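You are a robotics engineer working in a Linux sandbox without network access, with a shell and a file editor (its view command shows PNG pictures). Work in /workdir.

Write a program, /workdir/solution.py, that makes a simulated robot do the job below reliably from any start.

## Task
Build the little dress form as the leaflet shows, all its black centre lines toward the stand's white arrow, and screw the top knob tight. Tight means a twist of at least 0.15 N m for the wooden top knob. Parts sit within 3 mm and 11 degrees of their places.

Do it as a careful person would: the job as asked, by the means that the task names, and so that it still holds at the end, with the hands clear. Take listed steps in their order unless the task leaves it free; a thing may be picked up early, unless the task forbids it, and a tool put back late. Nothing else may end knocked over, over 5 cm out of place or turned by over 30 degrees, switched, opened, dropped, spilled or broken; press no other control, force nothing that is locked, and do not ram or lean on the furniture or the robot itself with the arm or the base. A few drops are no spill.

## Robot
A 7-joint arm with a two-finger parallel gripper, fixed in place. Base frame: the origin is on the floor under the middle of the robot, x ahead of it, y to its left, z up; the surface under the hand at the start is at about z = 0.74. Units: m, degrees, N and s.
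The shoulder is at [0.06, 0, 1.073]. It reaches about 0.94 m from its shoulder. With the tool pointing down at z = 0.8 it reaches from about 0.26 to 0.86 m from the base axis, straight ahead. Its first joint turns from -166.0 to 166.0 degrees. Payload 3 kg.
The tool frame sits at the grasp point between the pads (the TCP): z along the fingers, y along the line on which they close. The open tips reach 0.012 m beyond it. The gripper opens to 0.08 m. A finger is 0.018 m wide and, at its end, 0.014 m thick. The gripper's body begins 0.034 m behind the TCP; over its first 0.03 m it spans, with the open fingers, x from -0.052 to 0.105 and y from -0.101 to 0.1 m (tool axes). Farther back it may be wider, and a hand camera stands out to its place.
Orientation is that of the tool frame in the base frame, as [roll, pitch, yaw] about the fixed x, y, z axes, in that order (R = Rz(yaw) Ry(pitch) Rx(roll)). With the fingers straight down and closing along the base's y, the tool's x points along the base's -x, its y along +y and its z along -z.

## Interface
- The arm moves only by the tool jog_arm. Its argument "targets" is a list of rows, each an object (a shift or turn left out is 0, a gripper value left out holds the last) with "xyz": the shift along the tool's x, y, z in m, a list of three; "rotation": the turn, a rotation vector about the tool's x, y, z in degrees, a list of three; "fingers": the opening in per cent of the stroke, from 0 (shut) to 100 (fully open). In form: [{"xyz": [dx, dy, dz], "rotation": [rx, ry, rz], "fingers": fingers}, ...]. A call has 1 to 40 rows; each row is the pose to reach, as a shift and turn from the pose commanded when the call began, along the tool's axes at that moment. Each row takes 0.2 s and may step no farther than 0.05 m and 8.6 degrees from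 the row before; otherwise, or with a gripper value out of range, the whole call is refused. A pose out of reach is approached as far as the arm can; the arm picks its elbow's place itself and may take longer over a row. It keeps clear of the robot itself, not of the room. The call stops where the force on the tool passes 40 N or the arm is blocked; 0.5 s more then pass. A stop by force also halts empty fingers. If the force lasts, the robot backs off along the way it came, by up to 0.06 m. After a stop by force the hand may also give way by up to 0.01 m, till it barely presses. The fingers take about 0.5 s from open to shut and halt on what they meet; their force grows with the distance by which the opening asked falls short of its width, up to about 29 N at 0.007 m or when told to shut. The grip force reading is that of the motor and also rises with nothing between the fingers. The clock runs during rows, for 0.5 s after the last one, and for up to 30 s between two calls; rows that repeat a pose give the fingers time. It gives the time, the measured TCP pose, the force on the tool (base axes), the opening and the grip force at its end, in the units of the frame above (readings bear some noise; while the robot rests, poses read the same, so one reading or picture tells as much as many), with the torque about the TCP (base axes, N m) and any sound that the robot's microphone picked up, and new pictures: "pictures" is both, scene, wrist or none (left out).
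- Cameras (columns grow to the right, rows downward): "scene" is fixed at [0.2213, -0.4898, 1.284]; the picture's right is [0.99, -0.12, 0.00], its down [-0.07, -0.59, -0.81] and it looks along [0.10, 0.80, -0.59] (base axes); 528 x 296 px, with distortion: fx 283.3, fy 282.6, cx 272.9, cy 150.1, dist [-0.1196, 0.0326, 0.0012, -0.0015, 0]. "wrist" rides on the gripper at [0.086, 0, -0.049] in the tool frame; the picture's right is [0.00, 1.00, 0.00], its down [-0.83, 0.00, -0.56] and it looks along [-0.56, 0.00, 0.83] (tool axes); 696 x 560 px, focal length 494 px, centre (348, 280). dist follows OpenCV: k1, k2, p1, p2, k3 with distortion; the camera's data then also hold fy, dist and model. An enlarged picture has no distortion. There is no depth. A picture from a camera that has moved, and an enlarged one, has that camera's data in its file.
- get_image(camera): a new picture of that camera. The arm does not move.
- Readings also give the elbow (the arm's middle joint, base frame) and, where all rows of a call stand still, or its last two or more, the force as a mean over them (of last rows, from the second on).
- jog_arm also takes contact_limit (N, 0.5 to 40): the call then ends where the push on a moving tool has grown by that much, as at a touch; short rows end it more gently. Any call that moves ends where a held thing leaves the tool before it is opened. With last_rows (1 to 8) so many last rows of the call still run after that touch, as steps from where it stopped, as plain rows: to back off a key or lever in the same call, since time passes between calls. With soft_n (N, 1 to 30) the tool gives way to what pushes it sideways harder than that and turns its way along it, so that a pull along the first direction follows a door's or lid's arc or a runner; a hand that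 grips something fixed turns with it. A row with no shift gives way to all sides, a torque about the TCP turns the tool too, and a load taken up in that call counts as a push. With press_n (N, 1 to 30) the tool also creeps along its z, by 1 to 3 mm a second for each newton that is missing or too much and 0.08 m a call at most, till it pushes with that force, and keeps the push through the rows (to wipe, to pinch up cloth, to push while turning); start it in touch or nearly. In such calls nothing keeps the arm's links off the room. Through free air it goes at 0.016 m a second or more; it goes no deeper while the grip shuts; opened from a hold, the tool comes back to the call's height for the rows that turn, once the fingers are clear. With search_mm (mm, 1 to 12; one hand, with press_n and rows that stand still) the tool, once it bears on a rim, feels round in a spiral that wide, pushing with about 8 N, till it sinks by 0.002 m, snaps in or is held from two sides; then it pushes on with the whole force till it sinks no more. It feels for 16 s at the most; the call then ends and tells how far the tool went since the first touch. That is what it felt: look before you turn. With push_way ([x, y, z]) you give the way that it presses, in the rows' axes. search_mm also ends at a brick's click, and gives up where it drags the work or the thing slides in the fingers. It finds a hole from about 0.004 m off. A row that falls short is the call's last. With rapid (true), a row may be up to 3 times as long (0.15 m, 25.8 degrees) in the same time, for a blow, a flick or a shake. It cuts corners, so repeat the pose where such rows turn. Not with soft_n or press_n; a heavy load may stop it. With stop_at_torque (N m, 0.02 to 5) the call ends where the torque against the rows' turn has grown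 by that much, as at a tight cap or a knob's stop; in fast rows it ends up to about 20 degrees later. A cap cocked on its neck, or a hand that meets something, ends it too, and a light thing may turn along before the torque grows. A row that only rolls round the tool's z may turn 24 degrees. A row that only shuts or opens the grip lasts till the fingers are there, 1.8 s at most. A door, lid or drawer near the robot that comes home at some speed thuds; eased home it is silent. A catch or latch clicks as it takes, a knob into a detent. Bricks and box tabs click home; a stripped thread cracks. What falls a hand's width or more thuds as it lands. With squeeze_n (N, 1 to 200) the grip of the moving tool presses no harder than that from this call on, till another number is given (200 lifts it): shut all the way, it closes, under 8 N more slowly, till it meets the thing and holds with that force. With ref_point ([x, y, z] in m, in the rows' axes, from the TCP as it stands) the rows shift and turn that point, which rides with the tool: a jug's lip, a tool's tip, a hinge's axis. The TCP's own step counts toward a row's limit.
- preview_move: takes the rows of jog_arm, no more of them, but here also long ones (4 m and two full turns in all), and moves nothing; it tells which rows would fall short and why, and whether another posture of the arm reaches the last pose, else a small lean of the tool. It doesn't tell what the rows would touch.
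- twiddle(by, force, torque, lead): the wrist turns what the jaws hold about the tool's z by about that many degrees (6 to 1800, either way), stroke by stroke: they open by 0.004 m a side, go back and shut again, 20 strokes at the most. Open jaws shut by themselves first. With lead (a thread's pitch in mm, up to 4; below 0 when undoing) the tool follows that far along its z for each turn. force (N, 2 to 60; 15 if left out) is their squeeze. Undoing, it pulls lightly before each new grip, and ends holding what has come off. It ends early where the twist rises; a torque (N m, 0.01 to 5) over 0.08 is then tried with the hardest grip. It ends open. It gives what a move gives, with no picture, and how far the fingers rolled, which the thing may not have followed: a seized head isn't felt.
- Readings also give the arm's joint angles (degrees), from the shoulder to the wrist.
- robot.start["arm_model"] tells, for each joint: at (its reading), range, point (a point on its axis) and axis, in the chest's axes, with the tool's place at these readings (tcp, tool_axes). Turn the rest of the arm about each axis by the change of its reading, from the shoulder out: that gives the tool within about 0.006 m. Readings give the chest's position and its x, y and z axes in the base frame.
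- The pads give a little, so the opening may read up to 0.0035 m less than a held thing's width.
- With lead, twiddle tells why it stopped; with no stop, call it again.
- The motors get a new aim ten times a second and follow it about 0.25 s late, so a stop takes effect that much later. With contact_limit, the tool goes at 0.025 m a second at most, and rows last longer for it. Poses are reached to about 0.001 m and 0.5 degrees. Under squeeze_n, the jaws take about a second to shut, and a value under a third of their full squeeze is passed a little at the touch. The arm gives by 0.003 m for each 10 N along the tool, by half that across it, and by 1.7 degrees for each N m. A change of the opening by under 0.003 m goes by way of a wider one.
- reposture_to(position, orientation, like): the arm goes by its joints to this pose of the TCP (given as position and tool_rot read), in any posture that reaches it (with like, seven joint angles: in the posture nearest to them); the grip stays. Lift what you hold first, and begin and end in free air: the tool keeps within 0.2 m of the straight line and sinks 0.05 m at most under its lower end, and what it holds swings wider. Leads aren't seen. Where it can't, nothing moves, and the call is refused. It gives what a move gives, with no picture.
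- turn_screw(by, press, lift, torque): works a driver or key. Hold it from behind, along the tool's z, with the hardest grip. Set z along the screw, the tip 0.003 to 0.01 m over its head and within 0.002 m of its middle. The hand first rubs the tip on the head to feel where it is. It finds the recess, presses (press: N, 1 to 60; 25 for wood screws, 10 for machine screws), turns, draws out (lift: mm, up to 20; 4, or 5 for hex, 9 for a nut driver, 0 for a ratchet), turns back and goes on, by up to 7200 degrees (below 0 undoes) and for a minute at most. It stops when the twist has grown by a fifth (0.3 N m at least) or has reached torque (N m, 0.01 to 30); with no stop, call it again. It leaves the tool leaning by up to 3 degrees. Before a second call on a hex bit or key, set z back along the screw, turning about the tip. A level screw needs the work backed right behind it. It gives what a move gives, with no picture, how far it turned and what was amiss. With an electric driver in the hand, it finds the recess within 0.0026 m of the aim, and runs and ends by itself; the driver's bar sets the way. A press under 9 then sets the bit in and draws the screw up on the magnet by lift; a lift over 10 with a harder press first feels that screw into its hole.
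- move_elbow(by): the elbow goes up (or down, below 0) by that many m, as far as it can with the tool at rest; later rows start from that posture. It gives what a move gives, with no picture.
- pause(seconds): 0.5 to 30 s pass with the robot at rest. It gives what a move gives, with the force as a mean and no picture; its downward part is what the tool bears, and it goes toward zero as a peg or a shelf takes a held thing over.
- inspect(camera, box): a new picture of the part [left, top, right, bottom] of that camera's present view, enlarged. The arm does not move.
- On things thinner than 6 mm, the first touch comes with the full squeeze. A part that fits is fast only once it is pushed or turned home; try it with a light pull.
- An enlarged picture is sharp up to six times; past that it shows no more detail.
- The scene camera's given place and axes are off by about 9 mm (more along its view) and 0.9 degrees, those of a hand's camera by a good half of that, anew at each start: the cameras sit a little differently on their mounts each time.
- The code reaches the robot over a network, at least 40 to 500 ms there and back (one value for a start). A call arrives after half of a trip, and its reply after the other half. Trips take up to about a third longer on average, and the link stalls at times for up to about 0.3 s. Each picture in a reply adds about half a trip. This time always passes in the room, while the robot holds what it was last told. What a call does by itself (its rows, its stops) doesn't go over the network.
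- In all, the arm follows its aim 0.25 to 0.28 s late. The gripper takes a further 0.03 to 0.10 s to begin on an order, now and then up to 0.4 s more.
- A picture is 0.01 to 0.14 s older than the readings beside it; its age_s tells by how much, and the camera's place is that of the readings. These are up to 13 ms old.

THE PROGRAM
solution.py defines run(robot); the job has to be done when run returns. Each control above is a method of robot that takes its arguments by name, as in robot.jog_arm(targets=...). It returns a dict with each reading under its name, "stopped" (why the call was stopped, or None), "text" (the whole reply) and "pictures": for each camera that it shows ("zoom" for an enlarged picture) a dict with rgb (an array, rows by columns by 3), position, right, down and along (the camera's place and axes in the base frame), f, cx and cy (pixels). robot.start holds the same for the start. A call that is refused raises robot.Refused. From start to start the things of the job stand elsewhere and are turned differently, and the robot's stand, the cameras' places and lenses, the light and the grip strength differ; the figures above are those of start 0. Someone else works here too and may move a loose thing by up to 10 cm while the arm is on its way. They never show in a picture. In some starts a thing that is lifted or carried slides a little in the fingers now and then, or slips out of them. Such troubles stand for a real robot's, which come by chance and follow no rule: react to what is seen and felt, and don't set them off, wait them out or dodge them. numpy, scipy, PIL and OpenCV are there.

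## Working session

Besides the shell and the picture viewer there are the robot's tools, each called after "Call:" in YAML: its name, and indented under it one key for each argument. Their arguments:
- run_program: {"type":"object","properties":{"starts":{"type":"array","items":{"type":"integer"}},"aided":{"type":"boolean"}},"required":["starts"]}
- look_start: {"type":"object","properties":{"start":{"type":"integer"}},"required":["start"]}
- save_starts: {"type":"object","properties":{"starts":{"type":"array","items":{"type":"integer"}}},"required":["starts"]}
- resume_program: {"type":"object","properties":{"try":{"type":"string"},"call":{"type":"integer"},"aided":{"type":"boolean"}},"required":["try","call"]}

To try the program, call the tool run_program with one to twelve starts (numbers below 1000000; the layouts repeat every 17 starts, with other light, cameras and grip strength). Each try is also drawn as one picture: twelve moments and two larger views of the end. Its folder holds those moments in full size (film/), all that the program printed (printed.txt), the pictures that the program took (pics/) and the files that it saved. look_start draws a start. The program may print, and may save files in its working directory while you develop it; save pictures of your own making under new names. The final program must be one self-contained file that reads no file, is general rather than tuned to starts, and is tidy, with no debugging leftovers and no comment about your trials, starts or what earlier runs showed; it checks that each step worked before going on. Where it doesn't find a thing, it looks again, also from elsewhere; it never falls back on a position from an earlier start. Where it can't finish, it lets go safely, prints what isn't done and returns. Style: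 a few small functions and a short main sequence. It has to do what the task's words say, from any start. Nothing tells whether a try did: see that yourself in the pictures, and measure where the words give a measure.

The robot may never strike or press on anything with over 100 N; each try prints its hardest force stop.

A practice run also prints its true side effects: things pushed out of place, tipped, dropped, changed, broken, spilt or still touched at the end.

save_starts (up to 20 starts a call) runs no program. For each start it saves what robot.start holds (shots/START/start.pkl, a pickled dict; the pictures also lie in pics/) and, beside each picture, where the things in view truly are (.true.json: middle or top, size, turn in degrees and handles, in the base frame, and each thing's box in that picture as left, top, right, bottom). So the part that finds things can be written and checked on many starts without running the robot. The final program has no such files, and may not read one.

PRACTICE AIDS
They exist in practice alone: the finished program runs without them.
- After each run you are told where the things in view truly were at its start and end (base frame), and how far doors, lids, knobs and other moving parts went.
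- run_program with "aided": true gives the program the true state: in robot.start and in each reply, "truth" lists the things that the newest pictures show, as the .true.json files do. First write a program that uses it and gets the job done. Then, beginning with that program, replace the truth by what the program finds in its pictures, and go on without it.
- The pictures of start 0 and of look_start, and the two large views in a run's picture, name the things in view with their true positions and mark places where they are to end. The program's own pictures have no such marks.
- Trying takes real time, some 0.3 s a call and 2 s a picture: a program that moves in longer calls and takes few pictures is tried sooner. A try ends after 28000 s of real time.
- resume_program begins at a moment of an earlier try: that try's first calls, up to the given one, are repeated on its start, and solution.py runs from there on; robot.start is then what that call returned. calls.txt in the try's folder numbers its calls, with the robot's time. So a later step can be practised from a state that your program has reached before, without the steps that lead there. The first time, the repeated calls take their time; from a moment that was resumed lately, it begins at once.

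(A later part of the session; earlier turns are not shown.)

```bash
cd /workdir && cat src/a_geometry.py src/b_shapes.py src/c_vision.py src/d_table.py
```

```text
"""Builds the quarter-scale dress form of the leaflet, guided by the hand camera and by touch."""
import copy
import itertools
from contextlib import suppress
from dataclasses import dataclass, replace

import cv2
import numpy as np
from scipy import ndimage
from scipy.spatial import cKDTree
from scipy.spatial.transform import Rotation

MM = 0.001
UP = np.array([0.0, 0.0, 1.0])
TABLE_Z = 0.74
ARM_ROOT = np.array([0.06, 0.0, 1.073])


class Setback(Exception):
    """A step did not work; it may be tried again."""


# ---------------------------------------------------------------- poses (4 x 4 matrices)

def frame(position=(0, 0, 0), turn=(0, 0, 0)):
    """The pose with that position and that rotation vector (degrees)."""
    pose = np.eye(4)
    pose[:3, :3] = Rotation.from_rotvec(np.array(turn, float), degrees=True).as_matrix()
    pose[:3, 3] = position
    return pose


def upright(xy, z, yaw):
    return frame([xy[0], xy[1], z], [0, 0, yaw])


def apply(pose, points):
    return np.asarray(points, float) @ pose[:3, :3].T + pose[:3, 3]


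def inverse(pose):
    return np.linalg.inv(pose)


def raised(pose, height):
    return frame(height * UP) @ pose


def turn_of(pose):
    return Rotation.from_matrix(pose[:3, :3]).as_rotvec(degrees=True)


def bearing(vector):
    return np.degrees(np.arctan2(vector[1], vector[0]))


def toward(angle):
    return np.array([np.cos(np.radians(angle)), np.sin(np.radians(angle)), 0.0])


def wrap(angle, low=-180.0):
    return (angle - low) % 360 + low


def distance(a, b):
    """Horizontal distance between two poses."""
    return np.linalg.norm(a[:2, 3] - b[:2, 3])


def unit(vectors):
    return vectors / np.linalg.norm(vectors, axis=-1, keepdims=True)


def tilt(pose):
    return np.degrees(np.arccos(np.clip(pose[2, 2], -1, 1)))


# ---------------------------------------------------------------- what the things look like
# Sizes are in mm; a thing's x points to its front and its z up from its foot.
# A paint is two tones (see `tones`), relative to the table cloth: as it looks dull and in glare.
# Its last number tells how steep the painted wall is, from 0 to 1.

def paint(*tone, glare=None):
    return np.array([*tone, *(glare or tone), 0], float)


LINEN, BLACK, HOLE = paint(0.33, 0.5, 0), paint(-0.55, 0.42, 0.1), paint(-0.48, 0.6, -0.12)
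BEECH, WALNUT, BORE = paint(0.13, 0.71, -0.12), paint(-0.2, 1.03, -0.1), paint(-0.25, 0.72, -0.1)
IRON, WHITE, POST = paint(-0.2, 0.37, 0.19), paint(0.47, 0.38, 0.17), paint(-0.3, 0.1, 0.05, glare=(0.2, 0.3, 0.15))
BRASS, STEEL = paint(0, 0.75, -0.5, glare=(0.6, 0.45, 0)), paint(0, 0.37, 0.17, glare=(0.55, 0.37, 0.17))
BLUE, RED, GREEN, YELLOW = paint(0, -0.2, 0.75), paint(-0.05, 1.9, 0), paint(-0.1, -0.3, -0.35), paint(0.25, 0.8, -0.65)
SHADE, STEEP = paint(-0.42, -0.06, -0.03)[:6], np.eye(7)[6]
PLATE = 0.75


class Shape:
    """A pile of flat painted plates. Drawn from the lowest up, they hide one another rightly."""

    def __init__(self, plates):
        self.plates = plates
        self.heights = MM * np.array([z for z, _, _ in plates], float)
        self.colours, self.steepness = np.split(np.array([colour for _, _, colour in plates]), [6], 1)
        self.points = MM * np.vstack([np.column_stack([rim, np.full(len(rim), z)]) for z, rim, _ in plates])
        self.starts = np.cumsum([0] + [len(rim) for _, rim, _ in plates])
        self.corners = np.array(list(itertools.product(*zip(self.points.min(0), self.points.max(0)))))
        rims = np.split(self.points, self.starts[1:-1])
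        dense = np.vstack([np.vstack(np.linspace(rim, np.roll(rim, 1, 0), 2 + 36 // len(rim))) for rim in rims])[::-1]
        self.cloud = dense[np.unique(np.round(dense / (4 * MM)) @ [1, 1e3, 1e6], return_index=True)[1]]

    def carrying(self, loads):
        """This shape together with others, given as (shape, nearly upright pose on this one)."""
        moved = [(z + pose[2, 3] / MM, rim @ pose[:2, :2].T + z * pose[:2, 2] + pose[:2, 3] / MM, colour)
                 for shape, pose in loads for z, rim, colour in shape.plates]
        return Shape(self.plates + moved)


def oval(a, b, power=2.0):
    rays = np.array([toward(angle)[:2] for angle in range(0, 360, 10)])
    return rays / np.sum(abs(rays) ** power, 1, keepdims=True) ** (1 / power) * [a, b]


def oblong(a, b):
    return np.array([[a, b], [-a, b], [-a, -b], [a, -b]], float)


def loft(profile, rim, colour, at=(0, 0)):
    """Plates through rows of (height, half depth, half width)."""
    heights, depths, widths = np.array(profile, float).T
    z = np.linspace(heights[0], heights[-1], int(np.ptp(heights) / PLATE) + 2)
    a, b = np.interp(z, heights, depths), np.interp(z, heights, widths)
    steepness = np.append(1 - abs(np.sin(np.arctan(np.gradient((a + b) / 2, z)[:-1]))), 0)
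    return [(z[i], rim(a[i], b[i]) + at, colour + steepness[i] * STEEP) for i in range(len(z))]


def block(a, b, low, high, colour, at=(0, 0)):
    return loft([(low, a, b), (high, a, b)], oblong, colour, at)


def turned(profile, colour, at=(0, 0)):
    return loft([(z, radius, radius) for z, radius in profile], oval, colour, at)


def underside(rim, colour, hole):
    return [(-0.02, hole, HOLE), (-0.01, rim, colour)]


def section(profile, band=None, line_on_top=True):
    """A linen slice of the body, with its band, its black centre line and its square hole."""
    top, hole = profile[-1][0], oblong(5.5, 5.5)
    plates = underside(oval(*profile[0][1:], 2.5), LINEN, hole)
    for z, rim, colour in loft(profile, lambda a, b: oval(a, b, 2.5), LINEN):
        if band is not None and abs(z - top / 2) < 2.6:
            colour = colour - LINEN + band
        front = rim[:, 0].max()
        back = front - 3 if z < top else 5.5 if line_on_top else front
        plates += [(z, rim, colour), (z, oblong((front - back) / 2, 1.6) + [(front + back) / 2, 0], BLACK)]
    return plates + [(top, hole, HOLE)]


def ring(radius, bore, colour):
    return turned([(0, radius), (6, radius)], colour) + [(6, oval(bore, bore), BORE)]


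def socket(y):
    return block(6.2, 6.2, 17, 25, BRASS, (0, y)) + [(25, oblong(3.5, 3.5) + (0, y), HOLE)]


SHAPES = {name: Shape(plates) for name, plates in {
    'brass ring': ring(22.5, 7.5, BRASS),
    'hip': section([(0, 27, 44), (18, 28, 46), (36, 25.5, 42)], BLUE),
    'waist': section([(0, 25.5, 42), (16, 24, 39), (32, 24.5, 40)], RED),
    'rib': section([(0, 24.5, 40), (14, 26, 42), (28, 27.5, 44.5)], GREEN),
    'chest': section([(0, 27.5, 44.5), (16, 29, 48), (32, 27, 49)], YELLOW),
    'shoulder': section([(0, 27, 49), (6, 26, 50), (13, 24, 55), (18, 22, 53), (24, 18, 38), (30, 14, 18)],
                        line_on_top=False) + socket(43) + socket(-43),
    'neck': section([(0, 16, 17.5), (8, 14.5, 15), (20, 14.5, 14.5)]),
    'steel ring': ring(15, 3.5, STEEL),
    'knob': underside(oval(8, 8), WALNUT, oval(2.7, 2.7))
            + turned([(0, 8), (10, 8), (14, 13.5), (23.5, 13.5), (28.5, 9), (31, 2)], WALNUT),
    'arm': turned([(-137, 4), (-134, 7), (-70, 10), (-10, 12), (1, 11), (7, 5)], LINEN, (26, 0))
           + block(10.5, 5, 0, 3, STEEL, (6.5, 0)) + block(3, 3, -20, 0, STEEL),
    'stand': turned([(0, 66), (5, 66), (20, 10.5), (50, 10.5)], IRON)
             + [(15, np.array([[60, 0], [35, 11], [35, -11]]), WHITE)]
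             + loft([(50, 5, 5), (228, 5, 5), (232, 3, 3)], oblong, POST)
             + turned([(232, 3), (246, 3), (249, 1.8)], STEEL),
    'ring rest': block(62.5, 22, 0, 2, BEECH) + block(11, 11, 2, 8, BEECH, (-32, 0)) + block(11, 11, 2, 8, BEECH, (37.5, 0)),
    'arm rest': block(34, 34, 0, 8, IRON) + block(11, 11, 8, 134, BEECH) + block(27, 12, 134, 160, BEECH),
}.items()}
ARMS = ('first arm', 'second arm')
SHAPES.update(dict.fromkeys(ARMS, SHAPES.pop('arm')))


@dataclass(eq=False)
class Thing:
    """A shape at a pose, how well its edges agreed with the pictures there (0 to 1), and by how many more were found than missed."""
    shape: Shape
    pose: np.ndarray
    agreement: float = 0.0
    evidence: float = 0.0

    @property
    def place(self):
        return self.pose[:3, 3]

    @property
    def cloud(self):
        return apply(self.pose, self.shape.cloud)

    @property
    def middle(self):
        return self.cloud.mean(0)

    @property
    def pivot(self):
        """Upright axes about which it turns on the table."""
        return self.pose if tilt(self.pose) < 4 else frame(self.middle)

    def spun(self, angle):
        return self.pivot @ frame(turn=[0, 0, angle]) @ inverse(self.pivot) @ self.pose

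    def resting(self, pose):
        """The shape turned as in that pose, and set down on the origin."""
        cloud = apply(pose, self.shape.cloud)
        return Thing(self.shape, frame(-np.append(cloud.mean(0)[:2], cloud[:, 2].min())) @ pose)


# ---------------------------------------------------------------- fitting shapes to pictures

def tones(rgb):
    """Brightness, redness and blueness as logarithms, so that a change of light only shifts them."""
    red, green, blue = np.moveaxis(np.log(np.asarray(rgb, np.float32) + 12), -1, 0)
    return np.stack([(red + green + blue) / 5, 2 * (red - green), 1.2 * (blue - green)], -1)


def sample(image, spots):
    return cv2.remap(image, spots.astype(np.float32), None, cv2.INTER_LINEAR)


@dataclass
class View:
    """A picture in tones, the pixels that no finger hides (`seen`), and the camera that took it."""
    image: np.ndarray
    seen: np.ndarray
    camera: np.ndarray
    focal: float
    centre: np.ndarray

    def pixels(self, points):
        local = (points - self.camera[:3, 3]) @ self.camera[:3, :3]
        return self.centre + self.focal * local[..., :2] / np.maximum(local[..., 2:], 0.005)

    def places(self, spots, heights):
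        """The points at these heights that these pixels show."""
        rays = np.column_stack([(spots - self.centre) / self.focal, np.ones(len(spots))]) @ self.camera[:3, :3].T
        return self.camera[:3, 3] + rays * ((heights - self.camera[2, 3]) / rays[:, 2])[:, None]

    def shows(self, points):
        return sample(self.seen, self.pixels(np.atleast_2d(points))[None])[0] > 0

    def without(self, things):
        """The view with these things, and what lies behind them, blanked out."""
        seen = self.seen.copy()
        for thing in things:
            cv2.fillConvexPoly(seen, cv2.convexHull(self.pixels(thing.cloud).astype(np.int32)), 0)
        return replace(self, seen=seen)

    def window(self, points, grain, margin):
        """The part of the picture around the points, with pixels no finer than `grain` there."""
        native = np.median(np.linalg.norm(points - self.camera[:3, 3], axis=1)) / self.focal
        scale = min(1.0, native / grain)
        spots = self.pixels(points)
        low = np.maximum(spots.min(0) - margin / scale, 0).astype(int)
        high = np.minimum(spots.max(0) + margin / scale, self.seen.shape[::-1]).astype(int)
        if min(high - low) * scale < 8:
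            return None
        image, seen = (cv2.resize(layer[low[1]:high[1], low[0]:high[0]], None, fx=scale, fy=scale,
                                  interpolation=cv2.INTER_AREA) for layer in (self.image, self.seen))
        return View(image, seen, self.camera, self.focal * scale, (self.centre - low + 0.5) * scale - 0.5)


def projected_plates(thing, view, fine):
    """Each plate's turn in the drawing, its rim in sixteenths of fine pixels, its paint and its height."""
    def rims(points):
        spots = (((view.pixels(apply(thing.pose, points)) + 0.5) * fine - 0.5) * 16).round().astype(np.int32)
        return [spots[a:b] for a, b in itertools.pairwise(shape.starts)]

    shape = thing.shape
    heights = thing.place[2] + thing.pose[2, 2] * shape.heights
    if tilt(thing.pose) < 40:
        return zip(heights, rims(shape.points), shape.colours + shape.steepness * SHADE, heights)
    shade = shape.steepness if tilt(thing.pose) > 140 else np.repeat([[0, 0.6]], 3, 1) + (1 - shape.steepness) * np.repeat([[1, 0]], 3, 1)
    eye = apply(inverse(thing.pose), view.camera[:3, 3])
    slabs = [cv2.convexHull(np.vstack(pair)) for pair in zip(rims(shape.points), rims(shape.points - PLATE * MM * UP))]
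    return zip(thing.cloud[:, 2].max() - 0.001 * abs(shape.heights - eye[2]), slabs, shape.colours + shade * SHADE, heights)


def draw(things, view, fine=2):
    """How the view would show the things on the cloth: paints, and the height of each pixel of the first thing."""
    size, plates = np.array(view.seen.shape[::-1]), []
    for thing in things:
        bounds = view.pixels(apply(thing.pose, thing.shape.corners))
        if all(bounds.max(0) > 0) and all(bounds.min(0) < size):
            plates += [(turn, rim, colour, z if thing is things[0] else np.nan)
                       for turn, rim, colour, z in projected_plates(thing, view, fine) if z < view.camera[2, 3] - 0.02]
    plates.sort(key=lambda plate: plate[0])
    canvas = np.zeros(fine * size[::-1], np.uint16)
    for number, plate in enumerate(plates, 1):
        cv2.fillConvexPoly(canvas, plate[1], number, shift=4)
    paints = np.array([np.zeros(6)] + [plate[2] for plate in plates], np.float32)
    heights = np.array([np.nan] + [plate[3] for plate in plates])
    topmost = cv2.dilate(canvas, np.ones((fine + 2, fine + 2)))[fine // 2::fine, fine // 2::fine]
    return cv2.resize(paints.take(canvas, 0), None, fx=1 / fine, fy=1 / fine, interpolation=cv2.INTER_LINEAR), heights[topmost]


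def outline(drawn, usable):
    """Pixels on the sharp edges of a drawing, and the direction across each."""
    dx, dy = (cv2.Sobel(drawn, -1, *order, scale=1 / 8) for order in ((1, 0), (0, 1)))
    xx, xy, yy = (np.einsum('rck,rck->rc', a, b) for a, b in ((dx, dx), (dx, dy), (dy, dy)))
    strength = np.hypot(xx - yy, 2 * xy)
    rows, columns = np.nonzero((strength > 0.14 ** 2) & usable)
    angle = np.arctan2(2 * xy[rows, columns], (xx - yy)[rows, columns]) / 2
    spots, normals = np.column_stack([columns, rows]), np.column_stack([np.cos(angle), np.sin(angle)])
    if not len(spots):
        return spots, normals
    crest = strength[rows, columns] >= sample(strength, spots[:, None] + [[-1], [1]] * normals[:, None]).max(1)
    return spots[crest], normals[crest]


@dataclass
class Edges:
    """Points on a thing's edges, and the lines of a view on which they were found."""
    view: View
    points: np.ndarray
    normals: np.ndarray
    found: np.ndarray
    weights: np.ndarray
    agreement: np.ndarray


def match_edges(thing, around, view, grain, reach):
    """Seeks each drawn edge of the thing in the picture, up to `reach` pixels to either side."""
    view = view.window(thing.cloud, grain, reach + 6)
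    if view is None:
        return None
    drawn, heights = draw([thing, *around], view)
    drawn = cv2.GaussianBlur(drawn, (0, 0), 0.7)
    spots, normals = outline(drawn, np.isfinite(heights) & (cv2.erode(view.seen, np.ones((5, 5)), borderValue=0) > 0))
    if len(spots) < 12:
        return None

    def slopes(image, half):
        return np.diff(sample(image, spots[:, None] + np.arange(-half, half + 1)[:, None] * normals[:, None]), axis=1)

    wanted = np.stack([slopes(drawn[..., :3], 2), slopes(drawn[..., 3:], 2)])
    wanted /= np.linalg.norm(wanted, axis=(2, 3), keepdims=True) + 0.01
    shown = slopes(cv2.GaussianBlur(view.image, (0, 0), 0.6), reach + 2)
    shown = np.lib.stride_tricks.sliding_window_view(shown, 4, axis=1)
    overlap = np.einsum('lnkc,nsck->lns', wanted, shown).max(0)
    likeness = overlap / np.sqrt((shown ** 2).sum((2, 3)) + 0.06 ** 2)
    shifts, each = np.arange(-reach, reach + 1), np.arange(len(spots))
    best = np.argmax(likeness + 0.3 * np.tanh(3 * overlap) - 0.2 * (shifts / reach) ** 2, 1).clip(1, 2 * reach - 1)
    left, peak, right = (overlap[each, best + k] for k in (-1, 0, 1))
    shift = shifts[best] + np.clip((right - left) / np.maximum(4 * peak - 2 * left - 2 * right, 1e-6), -1, 1)
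    points = apply(inverse(thing.pose), view.places(spots, heights[spots[:, 1], spots[:, 0]]))
    weights = np.clip(2 * likeness[each, best] - 0.8, 0, 1) * min(1, 100 / len(spots))
    return Edges(view, points, normals, spots + shift[:, None] * normals, weights, likeness[:, reach].clip(0))


def edge_equations(edges, pose, pivot, camera):
    """The misses in pixels, and their slopes by a step (mm, degrees) of the pivot and of the camera."""
    seen = apply(inverse(camera) @ pose, edges.points)
    flat = seen[:, :2] / seen[:, 2:]
    misses = np.sum((edges.view.centre + edges.view.focal * flat - edges.found) * edges.normals, 1)
    slope = np.column_stack([edges.normals, -np.sum(edges.normals * flat, 1)]) * edges.view.focal / seen[:, 2:]
    own, lever = slope @ camera[:3, :3].T @ pivot[:3, :3], apply(inverse(pivot) @ pose, edges.points)
    degree = np.radians(1)
    return misses, np.hstack([own * MM, np.cross(lever, own) * degree, -slope * MM, -np.cross(seen, slope) * degree])


def nudge(step):
    return frame(step[:3] * MM, step[3:])


FIXED, ON_TABLE, TUMBLED = (0,) * 6, (20, 20, 0, 0, 0, 20), (20, 20, 10, 6, 6, 20)
CAMERA_PLAY = (6, 6, 12, 1, 1, 1)
WIDE = ((2.5 * MM, 10), (2 * MM, 7))
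ROUGH = ((2 * MM, 5), (1.2 * MM, 3), (0.8 * MM, 2))
FINE = ((2 * MM, 5), (1.2 * MM, 4), (0.6 * MM, 4), (0.3 * MM, 3), (0.3 * MM, 2))


def adjust(things, views, stages, play=ON_TABLE, around=(), pivot=None, camera_play=FIXED):
    """Moves the things, and the camera on its mount, till the drawn edges lie on the pictured ones.

    A play is the freedom along and about the axes of the pivot, in mm and degrees. Returns the camera's step.
    """
    starts, pivots = [t.pose for t in things], [t.pivot if pivot is None else pivot for t in things]
    scale, steps = np.array([*play * len(things), *camera_play], float), np.zeros(6 * len(things) + 6)
    shift = np.eye(4)
    for grain, reach in stages:
        matches = [(i, view.camera, edges) for i, thing in enumerate(things) for view in views
                   if (edges := match_edges(thing, [t for t in (*things, *around) if t is not thing],
                                            replace(view, camera=view.camera @ shift), grain, reach))]
        for tolerance in (reach / 2, reach / 3, reach / 4, reach / 4):
            normal, pull = np.eye(len(steps)), -steps
            for i, camera, edges in matches:
                own = np.r_[6 * i:6 * i + 6, len(steps) - 6:len(steps)]
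                misses, slopes = edge_equations(edges, things[i].pose, pivots[i], camera @ shift)
                slopes, weights = slopes * scale[own], edges.weights / (1 + (misses / tolerance) ** 2)
                normal[np.ix_(own, own)] += slopes.T * weights @ slopes
                pull[own] -= slopes.T * weights @ misses
            steps = steps + np.linalg.solve(normal, pull)
            *moves, shift = (nudge(step) for step in (steps * scale).reshape(-1, 6))
            for thing, start, centre, move in zip(things, starts, pivots, moves):
                thing.pose = centre @ move @ inverse(centre) @ start
    for i, thing in enumerate(things):
        agreement = np.concatenate([np.zeros(5)] + [edges.agreement for j, _, edges in matches if j == i])
        thing.agreement, thing.evidence = agreement.mean(), np.sum(agreement - 0.45)
    return shift


# ---------------------------------------------------------------- the table and what stands on it

CELL, LEAFLET_SLOPE = 4 * MM, 0.5
CELLS = np.stack(np.meshgrid(np.arange(-0.6, 1.15, CELL), np.arange(-0.7, 1.15, CELL), [TABLE_Z + 15 * MM]), -1)[:, :, 0]


def disc(cells):
    return cv2.getStructuringElement(cv2.MORPH_ELLIPSE, (cells, cells))


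class Table:
    """A chart of the table: its edges, and where the pictures show bare cloth or something unknown."""

    def __init__(self, views, known=()):
        hues = [cv2.GaussianBlur(view.image[..., 1:], (0, 0), 1.2) for view in views]
        every = np.vstack([hue[::4, ::4].reshape(-1, 2) for hue in hues])
        self.cloth = np.median(every[every[:, 0] < np.percentile(every[:, 0], 12) + 0.07], 0)
        self.bare, looked = np.zeros((2, *CELLS.shape[:2]), bool)
        for view, hue in zip(views, hues):
            spots = view.pixels(CELLS)
            green = (hue[..., 0] < self.cloth[0] + 0.19) & (abs(hue[..., 1] - self.cloth[1]) < 0.12) & (view.seen > 0)
            self.bare |= cv2.morphologyEx(sample(green.astype(np.uint8), spots), cv2.MORPH_OPEN, disc(4)) > 0
            looked |= cv2.erode(sample(view.without(known).seen, spots), disc(7)) > 0
        self.find_edges()
        local = apply(inverse(self.pose), CELLS)[..., :2]
        self.inside = np.all((local > 2 * CELL) & (local < self.size - 2 * CELL), -1)
        self.covered = cv2.morphologyEx((self.inside & looked & ~self.bare).astype(np.uint8), cv2.MORPH_OPEN, disc(3))

    def find_edges(self):
        """The table's pose (at its near right corner, x into its depth) and size, as far as seen."""
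        pieces, _ = ndimage.label(self.bare)
        cloth = CELLS[pieces == np.argmax(np.bincount(pieces[self.bare]))]
        rim = cv2.approxPolyDP(cv2.convexHull(cloth[:, :2].astype(np.float32)), 2 * CELL, True)[:, 0]
        sides = np.roll(rim, -1, 0) - rim
        inward = np.column_stack([-sides[:, 1], sides[:, 0]])
        facing = np.sum(inward * (rim - ARM_ROOT[:2]), 1) > 0
        turn = upright((0, 0), TABLE_Z, bearing(inward[np.argmax(np.linalg.norm(sides, axis=1) * facing)]))
        local = apply(inverse(turn), cloth)[:, :2]
        self.pose, self.size = turn @ frame([*local.min(0), 0]), np.ptp(local, axis=0)

    def holds(self, points, margin=0.02):
        """Whether the points lie over the table, that far from its edges."""
        local = apply(inverse(self.pose), points)[:, :2]
        return np.all((local > margin) & (local < self.size - margin))

    def painted(self, views, colour):
        """The cells where most views show that paint."""
        votes = np.zeros(CELLS.shape[:2])
        for view in views:
            spots = view.pixels(CELLS)
            seen, shown = sample(view.seen, spots), sample(cv2.GaussianBlur(view.image, (0, 0), 1.2), spots)
            if np.any(cloth := self.bare & (seen > 0)):
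                votes += seen * ((np.linalg.norm(shown - np.median(shown[cloth], 0) - colour[:3], axis=-1) < 0.36) - 0.6)
        return (self.inside & (votes > 0)).astype(np.uint8)

    def walls(self):
        """Points on walls, which may stand at all edges but the near one."""
        (depth, length), heights = self.size, np.arange(0, 0.7, 0.025)
        foot = [(x, y) for x in np.arange(-0.3, depth, 0.015) for y in (0, length)]
        foot += [(depth, y) for y in np.arange(0, length, 0.015)]
        return apply(self.pose, [(x, y, z) for x, y in foot for z in heights])

    def clutter(self):
        """Points on unknown things: small ones are low, a large one is a leaflet that leans back."""
        pieces, count = ndimage.label(self.covered)
        clouds = [np.zeros((0, 3))]
        for k in range(1, count + 1):
            local = apply(inverse(self.pose), CELLS[pieces == k]) * [1, 1, 0] + 0.025 * UP
            if len(local) * CELL ** 2 > 0.012:
                strips = ((local[:, 1] - local[:, 1].min()) / (2 * CELL)).astype(int)
                feet = ndimage.grey_opening(ndimage.minimum(local[:, 0], strips, np.arange(strips.max() + 1)), 7)
                local = [(foot + z * LEAFLET_SLOPE, local[:, 1].min() + (2 * strip + 1) * CELL, z)
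                         for strip, foot in enumerate(feet) for z in np.arange(0, 0.28, 2 * CELL)]
            clouds.append(apply(self.pose, local))
        return np.vstack(clouds)


def blobs_in(*charts):
    """The middle and the half width of each blob in the charts."""
    found = []
    for cells in charts:
        width = cv2.GaussianBlur(cv2.distanceTransform(cells, cv2.DIST_L2, 5) * CELL, (0, 0), 1)
        peaks, count = ndimage.label((width >= cv2.dilate(width, disc(11))) & (width > CELL))
        for k in np.argsort(-np.array(ndimage.maximum(width, peaks, range(1, count + 1)))) + 1:
            middle = np.array([*CELLS[peaks == k].mean(0)[:2], TABLE_Z])
            if all(np.linalg.norm(middle - other) > 0.02 for other, _ in found):
                found.append((middle, width[peaks == k].max()))
    return found


def guess_pose(model, yaws, spot, views):
    """How much a thing, standing on the origin, resembles the steepest view near a spot; the thing there; and the view."""
    cloud = model.cloud
    top, radius = spot + min(cloud[:, 2].max(), 0.025) * UP, cloud[:, :2].max()
    rim = np.array([toward(angle) for angle in range(0, 360, 45)])
    view = max(views, key=lambda v: v.shows(top + radius * rim).mean() - np.linalg.norm((v.camera[:3, 3] - spot)[:2]))
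    window = view.window(top + (0.03 + 1.5 * radius) * rim, min(radius / 20, 3 * MM), 2)
    guesses = []
    for yaw in yaws if window else []:
        pose = upright(spot, spot[2], yaw)
        spots = window.pixels(apply(pose, cloud[cloud[:, 2] < 0.06]))
        low, high = np.maximum(spots.min(0) - 3, 0).astype(int), np.maximum(spots.max(0) + 4, 0).astype(int)
        drawn = draw([Thing(model.shape, pose @ model.pose)], window, 1)[0][low[1]:high[1], low[0]:high[0]]
        if min(drawn.shape[:2]) >= 8:
            pattern = cv2.GaussianBlur(drawn[..., :3] + drawn[..., 3:], (0, 0), 0.7)
            _, likeness, _, corner = cv2.minMaxLoc(cv2.matchTemplate(window.image, pattern, cv2.TM_CCOEFF_NORMED))
            place = window.places(window.pixels(top[None]) + corner - low, top[2])[0]
            guesses.append((likeness, Thing(model.shape, upright(place, spot[2], yaw) @ model.pose), view))
    return max(guesses, key=lambda guess: guess[0], default=None)


def hue_miss(thing, view, cloth):
    """How far the hues inside the thing's outline are from its own."""
    window = view.window(thing.cloud, 1.5 * MM, 2)
    if window is None:
        return 1.0
    drawn, heights = draw([thing], window, 1)
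    inside = cv2.erode(np.isfinite(heights) * window.seen, disc(5)) > 0
    misses = np.linalg.norm(drawn[inside].reshape(-1, 2, 3)[..., 1:] - (window.image[inside][:, None, 1:] - cloth), axis=2)
    return np.median(np.append(misses.min(1), 1))


def candidates(model, blobs, views, cloth, is_round=False):
    """A thing, standing on the origin, fitted in one view at each of the blobs that resemble it most."""
    half_width = min(np.ptp(model.cloud[model.cloud[:, 2] < 0.02, :2], axis=0)) / 2
    guesses = [guess for spot, width in blobs if 0.3 < width / half_width < 1.7
               if (guess := guess_pose(model, range(0, 360, 360 if is_round else 12), spot, views))]
    guesses.sort(key=lambda guess: hue_miss(*guess[1:], cloth) - guess[0])
    for _, thing, view in guesses[:4]:
        adjust([thing], [view], ROUGH[:2])
        if thing.agreement > 0.25 and hue_miss(thing, view, cloth) < 0.35:
            yield thing


def most_evident(things):
    return max(things, key=lambda thing: thing.evidence)


def best_facing(thing, facings, views, stages, play=ON_TABLE, around=(), pivot=None):
    """The thing adjusted to the views, in the best of the turns in which it looks alike; in doubt, in the given one.

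    The turns are compared once more at the very same place, where only the markings tell them apart.
    """
    front = thing.pose[:3, 0]
    for stages, play in [(stages, play), (stages[-1:], FIXED)][:len(facings)]:
        turns = [Thing(thing.shape, thing.pose @ frame(turn=[0, 0, facing])) for facing in facings]
        for turn in turns:
            adjust([turn], views, stages, play, around, pivot)
        thing = max(turns, key=lambda turn: turn.evidence + 15 * (turn.pose[:3, 0] @ front > 0.8))
    return thing
```

```bash
cd /workdir && cat src/e_reach.py src/f_hand.py src/g_bench.py
```

```text
# ---------------------------------------------------------------- where the arm can go

UPPER_ARM, FOREARM, LONGEST_SPAN = 0.3266, 0.3928, 0.713
TRAVEL_Z, ROOM, FAR = 1.075, 5 * MM, 0.031
HAND_BOXES = MM * np.array([
    [[-22, -102, -100], [22, 102, -34]], [[-54, -33, -100], [0, 33, -44]], [[-38, -102, -128], [32, 102, -82]],
    [[70, -18, -90], [111, 18, -48]], [[0, -15, -110], [100, 15, -74]], [[0, -30, -160], [90, 30, -107]]])
HAND_CORNERS = np.array([corner for box in HAND_BOXES for corner in itertools.product(*box.T)])


def finger_boxes(gap):
    boxes = MM * np.array([[[-9, 0, -12], [9, 16, 12]], [[-11, 0, -34], [11, 27, -12]]]) + [0, gap / 2, 0]
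    return np.vstack([boxes, np.sort(boxes * [1, -1, 1], axis=1)])


def hand_pose(position, heading, lean=0):
    """Fingers down and the camera looking along `heading`; a lean swings the fingertips that way too."""
    return frame(position, [0, 0, heading]) @ frame(turn=[0, 180 - lean, 0])


def heading_of(pose):
    return bearing(pose[:3, 1]) - 90


def lean_of(pose):
    return -np.degrees(np.arcsin(pose[2, 0]))


def polar(pose):
    """Distance and bearing from the arm's first joint."""
    offset = pose[:2, 3] - ARM_ROOT[:2]
    return np.linalg.norm(offset), bearing(offset)


def around_robot(radius, angle, z):
    return np.array([*(ARM_ROOT + radius * toward(angle))[:2], z])


class Posture:
    """The arm, elbow up, with the tool at a pose. The wrist sits beside the tool's axis, where it is square to the forearm."""
    SWIVELS = np.radians(np.arange(-99, 100, 3))[:, None]

    def __init__(self, pose):
        along, outward = pose[:3, 2], toward(polar(pose)[1])
        knuckle, inward = pose[:3, 3] - 0.207 * along, unit(outward @ along * along - outward)
        across = np.cross(along, inward)
        backs = np.cos(self.SWIVELS) * inward + np.sin(self.SWIVELS) * across
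        sides = np.cos(self.SWIVELS) * across - np.sin(self.SWIVELS) * inward
        wrists = knuckle + 0.088 * backs
        spans = np.linalg.norm(wrists - ARM_ROOT, axis=1, keepdims=True)
        outs, aheads = (wrists - ARM_ROOT) / spans, np.minimum((UPPER_ARM ** 2 - FOREARM ** 2 + spans ** 2) / (2 * spans), UPPER_ARM)
        elbows = ARM_ROOT + aheads * outs + np.sqrt((UPPER_ARM ** 2 - aheads ** 2).clip(0)) * unit(UP - outs[:, 2:] * outs)
        lines = unit(wrists - elbows)
        forearms = unit(lines - 0.215 * unit(UP - lines[:, 2:] * lines))
        best = np.argmin(abs(np.sum(sides * forearms, 1)) + 0.02 * abs(self.SWIVELS[:, 0]))
        back, side, wrist, elbow, forearm, (self.span,) = (each[best] for each in (backs, sides, wrists, elbows, forearms, spans))
        self.last_joint = wrap(-bearing(back @ pose[:3, :3]), -225)
        self.possible = 0.25 < self.span < LONGEST_SPAN and forearm @ back < 0.4 and -200 < self.last_joint < 110
        sway = 0.025 * abs(forearm[2])
        self.capsules = [(knuckle + 0.09 * along, knuckle - 0.04 * along, 0.047), (knuckle, wrist, 0.057 + sway),
                         (wrist, elbow, 0.06 + sway), (wrist + 0.075 * side, wrist + 0.07 * side - 0.18 * forearm, 0.056 + sway)]


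def within_reach(pose):
    """The pose, drawn toward the robot as far as the arm's length calls for."""
    while Posture(pose).span > LONGEST_SPAN - 4 * MM and polar(pose)[0] > 0.4:
        pose = frame(-5 * MM * toward(polar(pose)[1])) @ pose
    return pose


def box_distance(boxes, points):
    """The least distance between the boxes and the points, as far as it is under FAR."""
    low, high = boxes[:, 0].min(0) - FAR, boxes[:, 1].max(0) + FAR
    for axis in range(3):
        points = points[(points[:, axis] > low[axis]) & (points[:, axis] < high[axis])]
    outside = np.maximum(boxes[:, :1] - points, points - boxes[:, 1:]).clip(0)
    return np.sqrt(np.einsum('bpk,bpk->bp', outside, outside).min(initial=1))


def clearances(pose, gap, cloud):
    """How far each part of hand and arm stays from the points and the table; the fingers need less, so theirs counts more."""
    posture = Posture(pose)
    yield apply(pose, HAND_CORNERS)[:, 2].min() - TABLE_Z if posture.possible else -1.0
    local = apply(inverse(pose), cloud)
    yield box_distance(HAND_BOXES, local)
    yield 2.5 * box_distance(finger_boxes(gap), local)
    high = cloud[cloud[:, 2] > pose[2, 3]]
    for start, end, radius in posture.capsules:
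        yield min(start[2], end[2]) - radius - TABLE_Z
        along, offsets = end - start, high - start
        offsets -= (offsets @ along / (along @ along)).clip(0, 1)[:, None] * along
        yield np.sqrt(np.einsum('pk,pk->p', offsets, offsets).min(initial=1)) - radius


def clearance(pose, gap, cloud):
    return min(clearances(pose, gap, cloud))


def between(start, goal, spin=0.0, length=0.0):
    """Poses in a straight line to the goal, a row apart even on a way of that length; `spin` is the turn about the vertical."""
    turn, shift = turn_of(inverse(start) @ frame(turn=[0, 0, -spin]) @ goal), goal[:3, 3] - start[:3, 3]
    count = int(max(np.linalg.norm(shift) / 0.033, length / 0.033, (np.linalg.norm(turn) + abs(spin)) / 7.5)) + 1
    return [frame(start[:3, 3] + share * shift, [0, 0, share * spin]) @ frame(turn=turn_of(start)) @ frame(turn=share * turn)
            for share in np.arange(1, count + 1) / count]


def through(waypoints):
    return [pose for start, goal in zip(waypoints, waypoints[1:]) for pose in between(start, goal)]


def swing(start, goal, last_joint):
    """Poses in an arc around the robot, turning the way that the last joint allows."""
    (near, first), (far, last) = polar(start), polar(goal)
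    sweep = wrap(last - first)
    rough = sweep + last_joint - Posture(goal).last_joint
    poses = between(start, goal, rough + wrap(heading_of(goal) - heading_of(start) - rough), np.radians(abs(sweep)) * max(near, far))
    for share, pose in zip(np.arange(1, len(poses)) / len(poses), poses):
        pose[:2, 3] = around_robot(near + share * (far - near), first + share * sweep, 0)[:2]
    return [*map(within_reach, poses[:-1]), goal]


def at_height(pose, z):
    return raised(pose, z - pose[2, 3])


def way_up(pose, height=TRAVEL_Z):
    """Poses from this one to the travel height: straight up as far as the arm reaches, then inward too."""
    height = max(height, pose[2, 3])
    straight = [p for z in np.linspace(pose[2, 3], height, 12) if Posture(p := at_height(pose, z)).span < LONGEST_SPAN - 2 * MM]
    return [*straight[-1:], within_reach(at_height(pose, height))]


# ---------------------------------------------------------------- moving the hand and taking pictures

def camera_pose(picture):
    axes = np.column_stack([picture['right'], picture['down'], picture['along']])
    return frame(picture['position'], Rotation.from_matrix(axes).as_rotvec(degrees=True))


class Hand:
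    """The robot's tool, and its camera at the pose `mount` on it."""

    def __init__(self, robot):
        self.robot, self.reading = robot, robot.start
        self.mount, self.calibrated, self.holding, self.walls = None, False, False, np.zeros((0, 3))

    @property
    def pose(self):
        turn = Rotation.from_euler('xyz', self.reading['tool_rot'], degrees=True)
        return frame(self.reading['position'], turn.as_rotvec(degrees=True))

    @property
    def gap(self):
        return self.reading['finger_gap']

    @property
    def down(self):
        """Straight down, in the tool's axes."""
        return (-self.pose[2, :3]).tolist()

    def note(self, reading):
        self.reading = reading
        if self.holding and self.gap < 4 * MM:
            self.holding = False
            raise Setback('it slipped out of the fingers')
        return reading['stopped']

    def call(self, control, **arguments):
        try:
            return self.note(getattr(self.robot, control)(**arguments))
        except self.robot.Refused as refusal:
            raise Setback(f'a move was refused: {refusal}') from None

    def follow(self, poses, **options):
        """Goes through the poses; tells why it stopped, if it did."""
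        for first in range(0, len(poses), 20):
            steps = [inverse(self.pose) @ pose for pose in poses[first:first + 20]]
            rows = [{'xyz': step[:3, 3].tolist(), 'rotation': turn_of(step).tolist()} for step in steps]
            if stopped := self.call('jog_arm', targets=rows, **options):
                return stopped
        return None

    def glide(self, poses):
        """Goes through poses in free air."""
        stopped = self.follow(poses)
        if np.linalg.norm(self.pose[:3, 3] - poses[-1][:3, 3]) > 8 * MM:
            raise Setback(f'the hand did not get through: {stopped}')

    def move(self, *waypoints):
        self.glide(through([self.pose, *waypoints]))

    def settle(self, goal):
        """Moves, and corrects what the move left over sideways."""
        self.move(goal)
        for _ in range(5):
            if distance(self.pose, goal) > 0.5 * MM:
                self.move(frame(goal[:3, 3] - self.pose[:3, 3]) @ self.pose)

    def lower(self, z, force=3):
        """Goes straight down to that height or till it feels that force; returns how much of the way is left."""
        self.follow(between(self.pose, at_height(self.pose, z)), contact_limit=force)
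        return self.pose[2, 3] - z

    def set_down(self, z):
        """Lowers a load till it stands, which it should at that height; the last millimetres slowly."""
        if self.lower(z + 3 * MM, 4) < 2 * MM:
            self.follow([raised(self.pose, -0.5 * MM * row) for row in range(1, 12)], contact_limit=4)

    def feel_in(self):
        """Presses down gently and feels round till what it holds sinks in."""
        self.follow([self.pose] * 3, press_n=4, search_mm=4, push_way=self.down)

    def rise(self, height=TRAVEL_Z):
        if self.pose[2, 3] < height - 5 * MM:
            self.move(*way_up(self.pose, height))

    def travel(self, goal):
        """Goes over everything to a pose; near a wall it does its turning over the middle of the table."""
        self.rise()
        joint = self.reading['joint angles'][6]
        poses = swing(self.pose, goal, joint)
        if min(clearance(pose, self.gap, self.walls) for pose in poses) < min(0.02, clearance(goal, self.gap, self.walls)):
            middle = around_robot(0.45, 50, max(self.pose[2, 3], goal[2, 3]))
            before, after = (hand_pose(middle, 50 - np.clip(angle, -190, 100)) for angle in (joint, Posture(goal).last_joint))
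            poses = swing(self.pose, before, joint) + swing(before, after, joint) + swing(after, goal, Posture(after).last_joint)
        for stretch in np.array_split(poses, len(poses) // 16 + 1):
            self.glide(stretch)
            self.straighten()

    def straighten(self):
        """Brings the elbow back over the line from shoulder to hand, if it has wandered aside."""
        _, shoulder, twist, elbow, _, wrist, _ = self.reading['joint angles']
        if abs(twist) > 18:
            like = [float(polar(self.pose)[1]), shoulder, 0, elbow, 0, wrist, float(Posture(self.pose).last_joint)]
            with suppress(self.robot.Refused):
                self.note(self.robot.reposture_to(position=self.reading['position'], orientation=self.reading['tool_rot'], like=like))

    def open(self, gap=0.08):
        self.holding = False
        self.call('jog_arm', targets=[{'fingers': float(min(100, gap / 0.0008))}] * 2)

    def grip(self, width):
        self.call('jog_arm', targets=[{'fingers': 0}])
        if not 0.85 * width - 2 * MM < self.gap < width + 3 * MM:
            found = self.gap
            self.open(max(width, found) + 0.016)
            raise Setback(f'the fingers closed to {found / MM:.0f} mm, not {width / MM:.0f}')
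        self.holding = True

    def look(self):
        """A view from the hand camera, once the arm has come to rest."""
        self.call('jog_arm', targets=[{}] * 3, pictures='wrist')
        picture = self.reading['pictures']['wrist']
        if self.mount is None:
            self.mount = inverse(self.pose) @ camera_pose(picture)
        view = View(tones(picture['rgb']), np.ones(picture['rgb'].shape[:2], np.uint8), self.pose @ self.mount,
                    picture['f'], np.array([picture['cx'], picture['cy']]) - 0.5)
        slack = np.array([[-1], [1]]) * (1.5 * MM if self.calibrated else 6 * MM)
        for box in finger_boxes(self.gap) + slack:
            corners = apply(self.pose, list(itertools.product(*box.T)))
            cv2.fillConvexPoly(view.seen, cv2.convexHull(view.pixels(corners).astype(np.int32)), 0)
        return view


# ---------------------------------------------------------------- the parts, and what is known of the bench

@dataclass
class Part:
    """The height of a part's seat on the stand, and how it is held (mm and degrees, in its own axes)."""
    seat: float
    fingertips: float
    headings: tuple
    middle: float = 0.0


ANY, SQUARE, ACROSS = tuple(range(0, 360, 15)), (0, 90, 180, 270), (90, 270)
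LENGTHWISE = (180, 165, 195, 0, 15, -15, 152, 208, 28, -28)
PARTS = {
    'brass ring': Part(50, -3, ANY), 'hip': Part(56, 18, ACROSS), 'waist': Part(92, 14, ACROSS),
    'rib': Part(124, 10, ACROSS), 'chest': Part(152, 14, ACROSS), 'shoulder': Part(184, 4, ACROSS),
    'neck': Part(214, 5, SQUARE), 'steel ring': Part(234, -3, SQUARE), 'knob': Part(240, 9, ANY),
    **dict.fromkeys(ARMS, Part(209, -28, LENGTHWISE, middle=26))}
STEPS = tuple(PARTS)
PARTS.update({'stand': Part(0, 208, SQUARE), 'arm rest': Part(0, 142, (0, 180)), 'ring rest': Part(0, 2, ANY, middle=6)})
RINGS, RESTS = ('brass ring', 'steel ring'), ('arm rest', 'ring rest')
ROUND, SLABS = (*RINGS, 'knob'), STEPS[1:6]
HANGING = frame(turn=[0, 2.2, 0])
AS_DELIVERED = {
    'brass ring': ('ring rest', frame([-32 * MM, 0, 8 * MM])),
    'steel ring': ('ring rest', frame([37.5 * MM, 0, 8 * MM])),
    'first arm': ('arm rest', frame([17 * MM, 0, 160 * MM]) @ HANGING),
    'second arm': ('arm rest', frame([-17 * MM, 0, 160 * MM], [0, 0, 180]) @ HANGING)}
FACINGS = {**dict.fromkeys(PARTS, (0, 180)), **dict.fromkeys(ROUND + ARMS, (0,)),
           'neck': SQUARE, 'stand': range(0, 360, 20), 'arm rest': (0, 90)}
LIES = {**dict.fromkeys(STEPS, [(0, 0), (180, 0), (90, 0)]), **dict.fromkeys(RINGS, [(0, 0)]),
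        **dict.fromkeys(ARMS, [(88, 105), (88, -105), (88, 0)]), 'knob': [(0, 0), (180, 0), (162, 0), (90, 0)]}
SURE, LIKELY, FAINT = 0.5, 0.36, 0.3


def sag(name):
    return HANGING if name in ARMS else np.eye(4)


def overviews(angles):
    """Hand poses that look out over the table from near the robot."""
    return [hand_pose(around_robot(0.45, angle, 1.2), angle, -15) for angle in angles]


def back_views(angles):
    """Hand poses that look down on the far side of the table."""
    return [hand_pose(around_robot(0.66, angle, 1.2), angle + 180, -22) for angle in angles]


def close_views(thing, headings=None):
    """Hand poses that look down on a thing, from three sides unless headings are given."""
    spot = at_height(thing.pivot, TABLE_Z + 0.34)
    headings = headings or polar(spot)[1] + np.array([-95, 20, 140])
    return [within_reach(hand_pose(spot[:3, 3] + 0.025 * toward(heading), heading, -5)) for heading in headings]


class Bench:
    """Where the things are, which of them carries which, and what else is in the way."""

    def __init__(self, hand):
        self.hand, self.table, self.fixtures = hand, None, None
        self.things = {name: Thing(shape, np.eye(4)) for name, shape in SHAPES.items()}
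        self.carriers, self.found, self.homes, self.tight = {}, set(), {}, False
        for name, (carrier, pose) in AS_DELIVERED.items():
            self.carriers[name], self.things[name].pose = carrier, pose

    def copy(self):
        twin = copy.copy(self)
        twin.things = {name: replace(thing) for name, thing in self.things.items()}
        twin.carriers, twin.found = dict(self.carriers), set(self.found)
        return twin

    def group(self, name):
        """The names of a thing and of what it carries."""
        return [name] + [rider for rider, carrier in self.carriers.items() if carrier == name]

    def whole(self, name):
        """A thing and what it carries, as one."""
        base, *riders = (self.things[member] for member in self.group(name))
        loads = [(rider.shape, inverse(base.pose) @ rider.pose) for rider in riders]
        return Thing(base.shape.carrying(loads) if loads else base.shape, base.pose)

    def put(self, name, pose):
        step = pose @ inverse(self.things[name].pose)
        for member in self.group(name):
            self.things[member].pose = step @ self.things[member].pose

    def loosen(self, name):
        """Notes that a thing has left its place."""
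        self.carriers.pop(name, None)
        self.found.discard(name)

    def is_found(self, name):
        return self.carriers.get(name, name) in self.found

    def is_fitted(self, name):
        return self.carriers.get(name) == 'stand'

    def has_fallen(self, name):
        return name not in self.carriers and (name in RINGS or tilt(self.things[name].pose) > 30)

    def turn_from_home(self, name):
        """By how much a rest, whose ends are alike, has been turned."""
        pose = self.things[name].pose
        return wrap(2 * turn_of(inverse(self.homes.get(name, pose)) @ pose)[2]) / 2

    def is_home(self, name, within=0.04):
        pose = self.things[name].pose
        return distance(pose, self.homes.get(name, pose)) < within and abs(self.turn_from_home(name)) < 25

    def others(self, *names):
        """The things that have been found, but for these."""
        return [thing for name, thing in self.things.items() if name not in names and self.is_found(name)]

    def standing(self):
        return [name for name in self.things if name not in self.carriers]

    def seats(self, name):
        """The poses in which a part may sit on the form."""
        if name in ARMS:
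            return [self.things['shoulder'].pose @ frame(turn=[0, 0, 90 + 180 * ARMS.index(name)]) @ frame([43 * MM, 0, 25 * MM])]
        seat = raised(self.things['stand'].pose, PARTS[name].seat * MM)
        return [seat @ frame(turn=[0, 0, turn]) for turn in {'brass ring': SQUARE, 'steel ring': ANY[::2], 'knob': ANY[::2]}.get(name, [0])]

    def rest_places(self, name):
        """The free places for a part on its rest."""
        rest = AS_DELIVERED.get(name, [None])[0]
        places = [self.things[rest].pose @ AS_DELIVERED[twin][1] for twin in (ARMS if name in ARMS else [name]) if rest in self.found]
        return [place for place in places if all(distance(place, thing.pose) > 0.01 for thing in self.others(name))]

    def play_of(self, name, sideways=20, upward=0):
        """How a thing may differ from where it is expected: mm along, and degrees about, its own axes."""
        leaning = tilt(self.things[name].pose)
        if name in ARMS and leaning < 4:
            return (0.2, 0.2, upward, 0.2, 0.2, 3)
        return (sideways, sideways, upward, 0, 0, 20 * (name not in ROUND or 30 < leaning < 135))

    def look_from(self, poses):
        views = []
        for pose in poses:
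            if clearance(pose, self.hand.gap, self.hand.walls) > 0.02:
                self.hand.travel(pose)
                views.append(self.hand.look())
        return views

    def confirm(self, name, views, play=None, pivot=None, enough=LIKELY, facings=(0,)):
        """Whether the views show the thing about where it was; if so, its pose is corrected."""
        thing = best_facing(self.whole(name), facings, views, FINE, play or self.play_of(name), self.others(*self.group(name)), pivot)
        if thing.agreement > enough:
            self.put(name, thing.pose)
        return thing.agreement > enough

    def confirm_on(self, name, carrier, place, views):
        """Whether the views show the part at that place on a carrier; if so, it is noted as carried."""
        part = self.things[name]
        part.pose, self.carriers[name] = place, carrier
        if self.confirm(carrier, views):
            place = part.pose
            if self.confirm(name, views, self.play_of(name, 0.15, 5) if carrier == 'stand' else None, None, FAINT, FACINGS[name]):
                miss = inverse(place) @ part.pose
                if abs(miss[2, 3]) < (8 if name == 'knob' else 4) * MM and np.linalg.norm(turn_of(miss)) < 11:
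                    part.pose = at_height(part.pose, place[2, 3])
                    self.found.add(carrier)
                    return True
        self.loosen(name)
        return False

    def calibrate(self, things, views, stages):
        """Finds how the camera sits on its mount, from things that the views show from several sides."""
        shift = adjust(things, views, stages, camera_play=CAMERA_PLAY)
        self.hand.mount = self.hand.mount @ shift
        for view in views:
            view.camera = view.camera @ shift

    def seek_on_table(self, names, views):
        """Seeks things among whatever covers the cloth."""
        table = Table(views, self.others())
        blobs = blobs_in(table.covered)
        options = [(name, best_facing(thing, FACINGS[name], views, ROUGH)) for name in names
                   for thing in candidates(Thing(self.whole(name).shape, np.eye(4)), blobs, views, table.cloth, name in ROUND)]
        for name, thing in sorted(options, key=lambda option: -option[1].agreement):
            taken = any(distance(thing.pose, other.pose) < 0.02 for other in self.others())
            if name not in self.found and thing.agreement > SURE and not taken:
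                self.put(name, thing.pose)
                self.found.add(name)

    def fit_stray(self, name, thing, views, stages):
        """The part fitted to the views from about that pose, also turned end for end."""
        ends = [thing.pose] if tilt(thing.pose) < 30 else [thing.pose, thing.spun(180)]
        return most_evident(best_facing(Thing(thing.shape, pose), FACINGS[name], views, stages,
                                        ON_TABLE if name in ROUND else TUMBLED, self.others()) for pose in ends)

    def likeliest_lies(self, name, blobs, views, table):
        """A part fitted to the views in all ways in which it may lie (tipped and rolled) at the blobs, the likeliest first."""
        lies = [self.things[name].resting(frame(turn=[0, tip, 0]) @ frame(turn=[0, 0, roll])) for tip, roll in LIES[name]]
        unhidden = [view.without(self.others()) for view in views]
        options = [self.fit_stray(name, thing, views, ROUGH) for lie in lies for thing in candidates(lie, blobs, unhidden, table.cloth)]
        options = [thing for thing in options if thing.agreement > LIKELY and table.holds([thing.middle], 0)
                   and all(distance(thing.pivot, other.pivot) > 0.02 for other in self.others())]
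        return sorted(options, key=lambda thing: -thing.evidence)

    def seek_stray(self, name, views):
        """Seeks a part that may lie any way up, with a close look at what resembles it most."""
        table = Table(views, self.others())
        painted = table.painted([view.without(self.others()) for view in views], SHAPES[name].colours[1])
        blobs = [(spot, min(width, 0.02)) for spot, width in blobs_in(painted, table.covered)
                 if all(distance(frame(spot), other.pose) > 0.025 for other in self.others())]
        for first in self.likeliest_lies(name, blobs, views, table)[:1]:
            close = self.look_from(close_views(first))
            views += close
            near = [blob for blob in blobs if distance(frame(blob[0]), first.pivot) < 0.06]
            options = [first, *self.likeliest_lies(name, near, close or views, table)[:3]]
            thing = most_evident(self.fit_stray(name, option, views, FINE) for option in options)
            if thing.agreement > SURE:
                is_flat = tilt(thing.pose) < 4 and thing.place[2] < TABLE_Z + 4 * MM
                self.put(name, upright(thing.place, TABLE_Z, bearing(thing.pose[:, 0])) if is_flat else thing.pose)
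                self.found.add(name)

    def seek_part(self, name, views):
        """Seeks a part on the form, on its rest, and wherever it may have fallen."""
        places = [(AS_DELIVERED[name][0], place) for place in self.rest_places(name)]
        if self.table and all(map(self.is_fitted, STEPS[:STEPS.index(name)])):
            places.insert(0, ('stand', self.seats(name)[0] @ sag(name)))
        if not any(self.confirm_on(name, carrier, place, views) for carrier, place in places) and self.table:
            self.seek_stray(name, views)

    def recognise(self, views):
        """Seeks what is missing, and tells whether all is found. The arms are alike: one that hangs counts as the first."""
        self.seek_on_table([name for name in self.standing() if name not in self.found and name not in (STEPS if self.table else ARMS)], views)
        self.found |= {name for name in ('stand', *RESTS) if self.table and name not in self.found and self.confirm(name, views)}
        for name, (rest, _) in AS_DELIVERED.items():
            if self.carriers.get(name) == rest and rest in self.found and not (self.is_found('first arm') and self.confirm(name, views)):
                self.loosen(name)
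        for name in STEPS:
            if name not in self.carriers and name not in self.found:
                self.seek_part(name, views)
        return all(map(self.is_found, self.things))

    def first_calibration(self, views):
        """Adds close views of the stand, and calibrates the camera on it."""
        table = Table(views)
        stands = list(candidates(Thing(SHAPES['stand'], np.eye(4)), blobs_in(table.covered), views, table.cloth))
        if not stands:
            raise Setback('the stand is not to be seen')
        stand = max(stands, key=lambda thing: thing.agreement)
        views += self.look_from(close_views(stand))
        self.calibrate([stand], views, WIDE + FINE)
        self.hand.calibrated = True

    def survey(self):
        """Looks over the whole table, and from further places while something is missing."""
        views = self.look_from(overviews((10, 50, 90)))
        if not self.hand.calibrated:
            self.hand.walls = Table(views).walls()
        views += self.look_from(back_views((85, 50, 15)))
        if not self.hand.calibrated:
            self.first_calibration(views)
        elif self.table:
            views += self.look_from(close_views(self.things['stand']))
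        self.found -= {name for name in self.found if not self.confirm(name, views, enough=SURE)}
        further = [overviews((108, 70, 30, -15)), back_views((0, 32, 68, 105))]
        while not self.recognise(views) and further:
            views += self.look_from(further.pop(0))
        wholes = {name: self.whole(name) for name in self.found}
        self.calibrate(list(wholes.values()), views, FINE)
        for name, whole in wholes.items():
            self.put(name, whole.pose)
        self.table = Table(views, self.others())
        self.hand.walls = self.table.walls()
        self.fixtures = np.vstack([self.hand.walls, self.table.clutter()])
```

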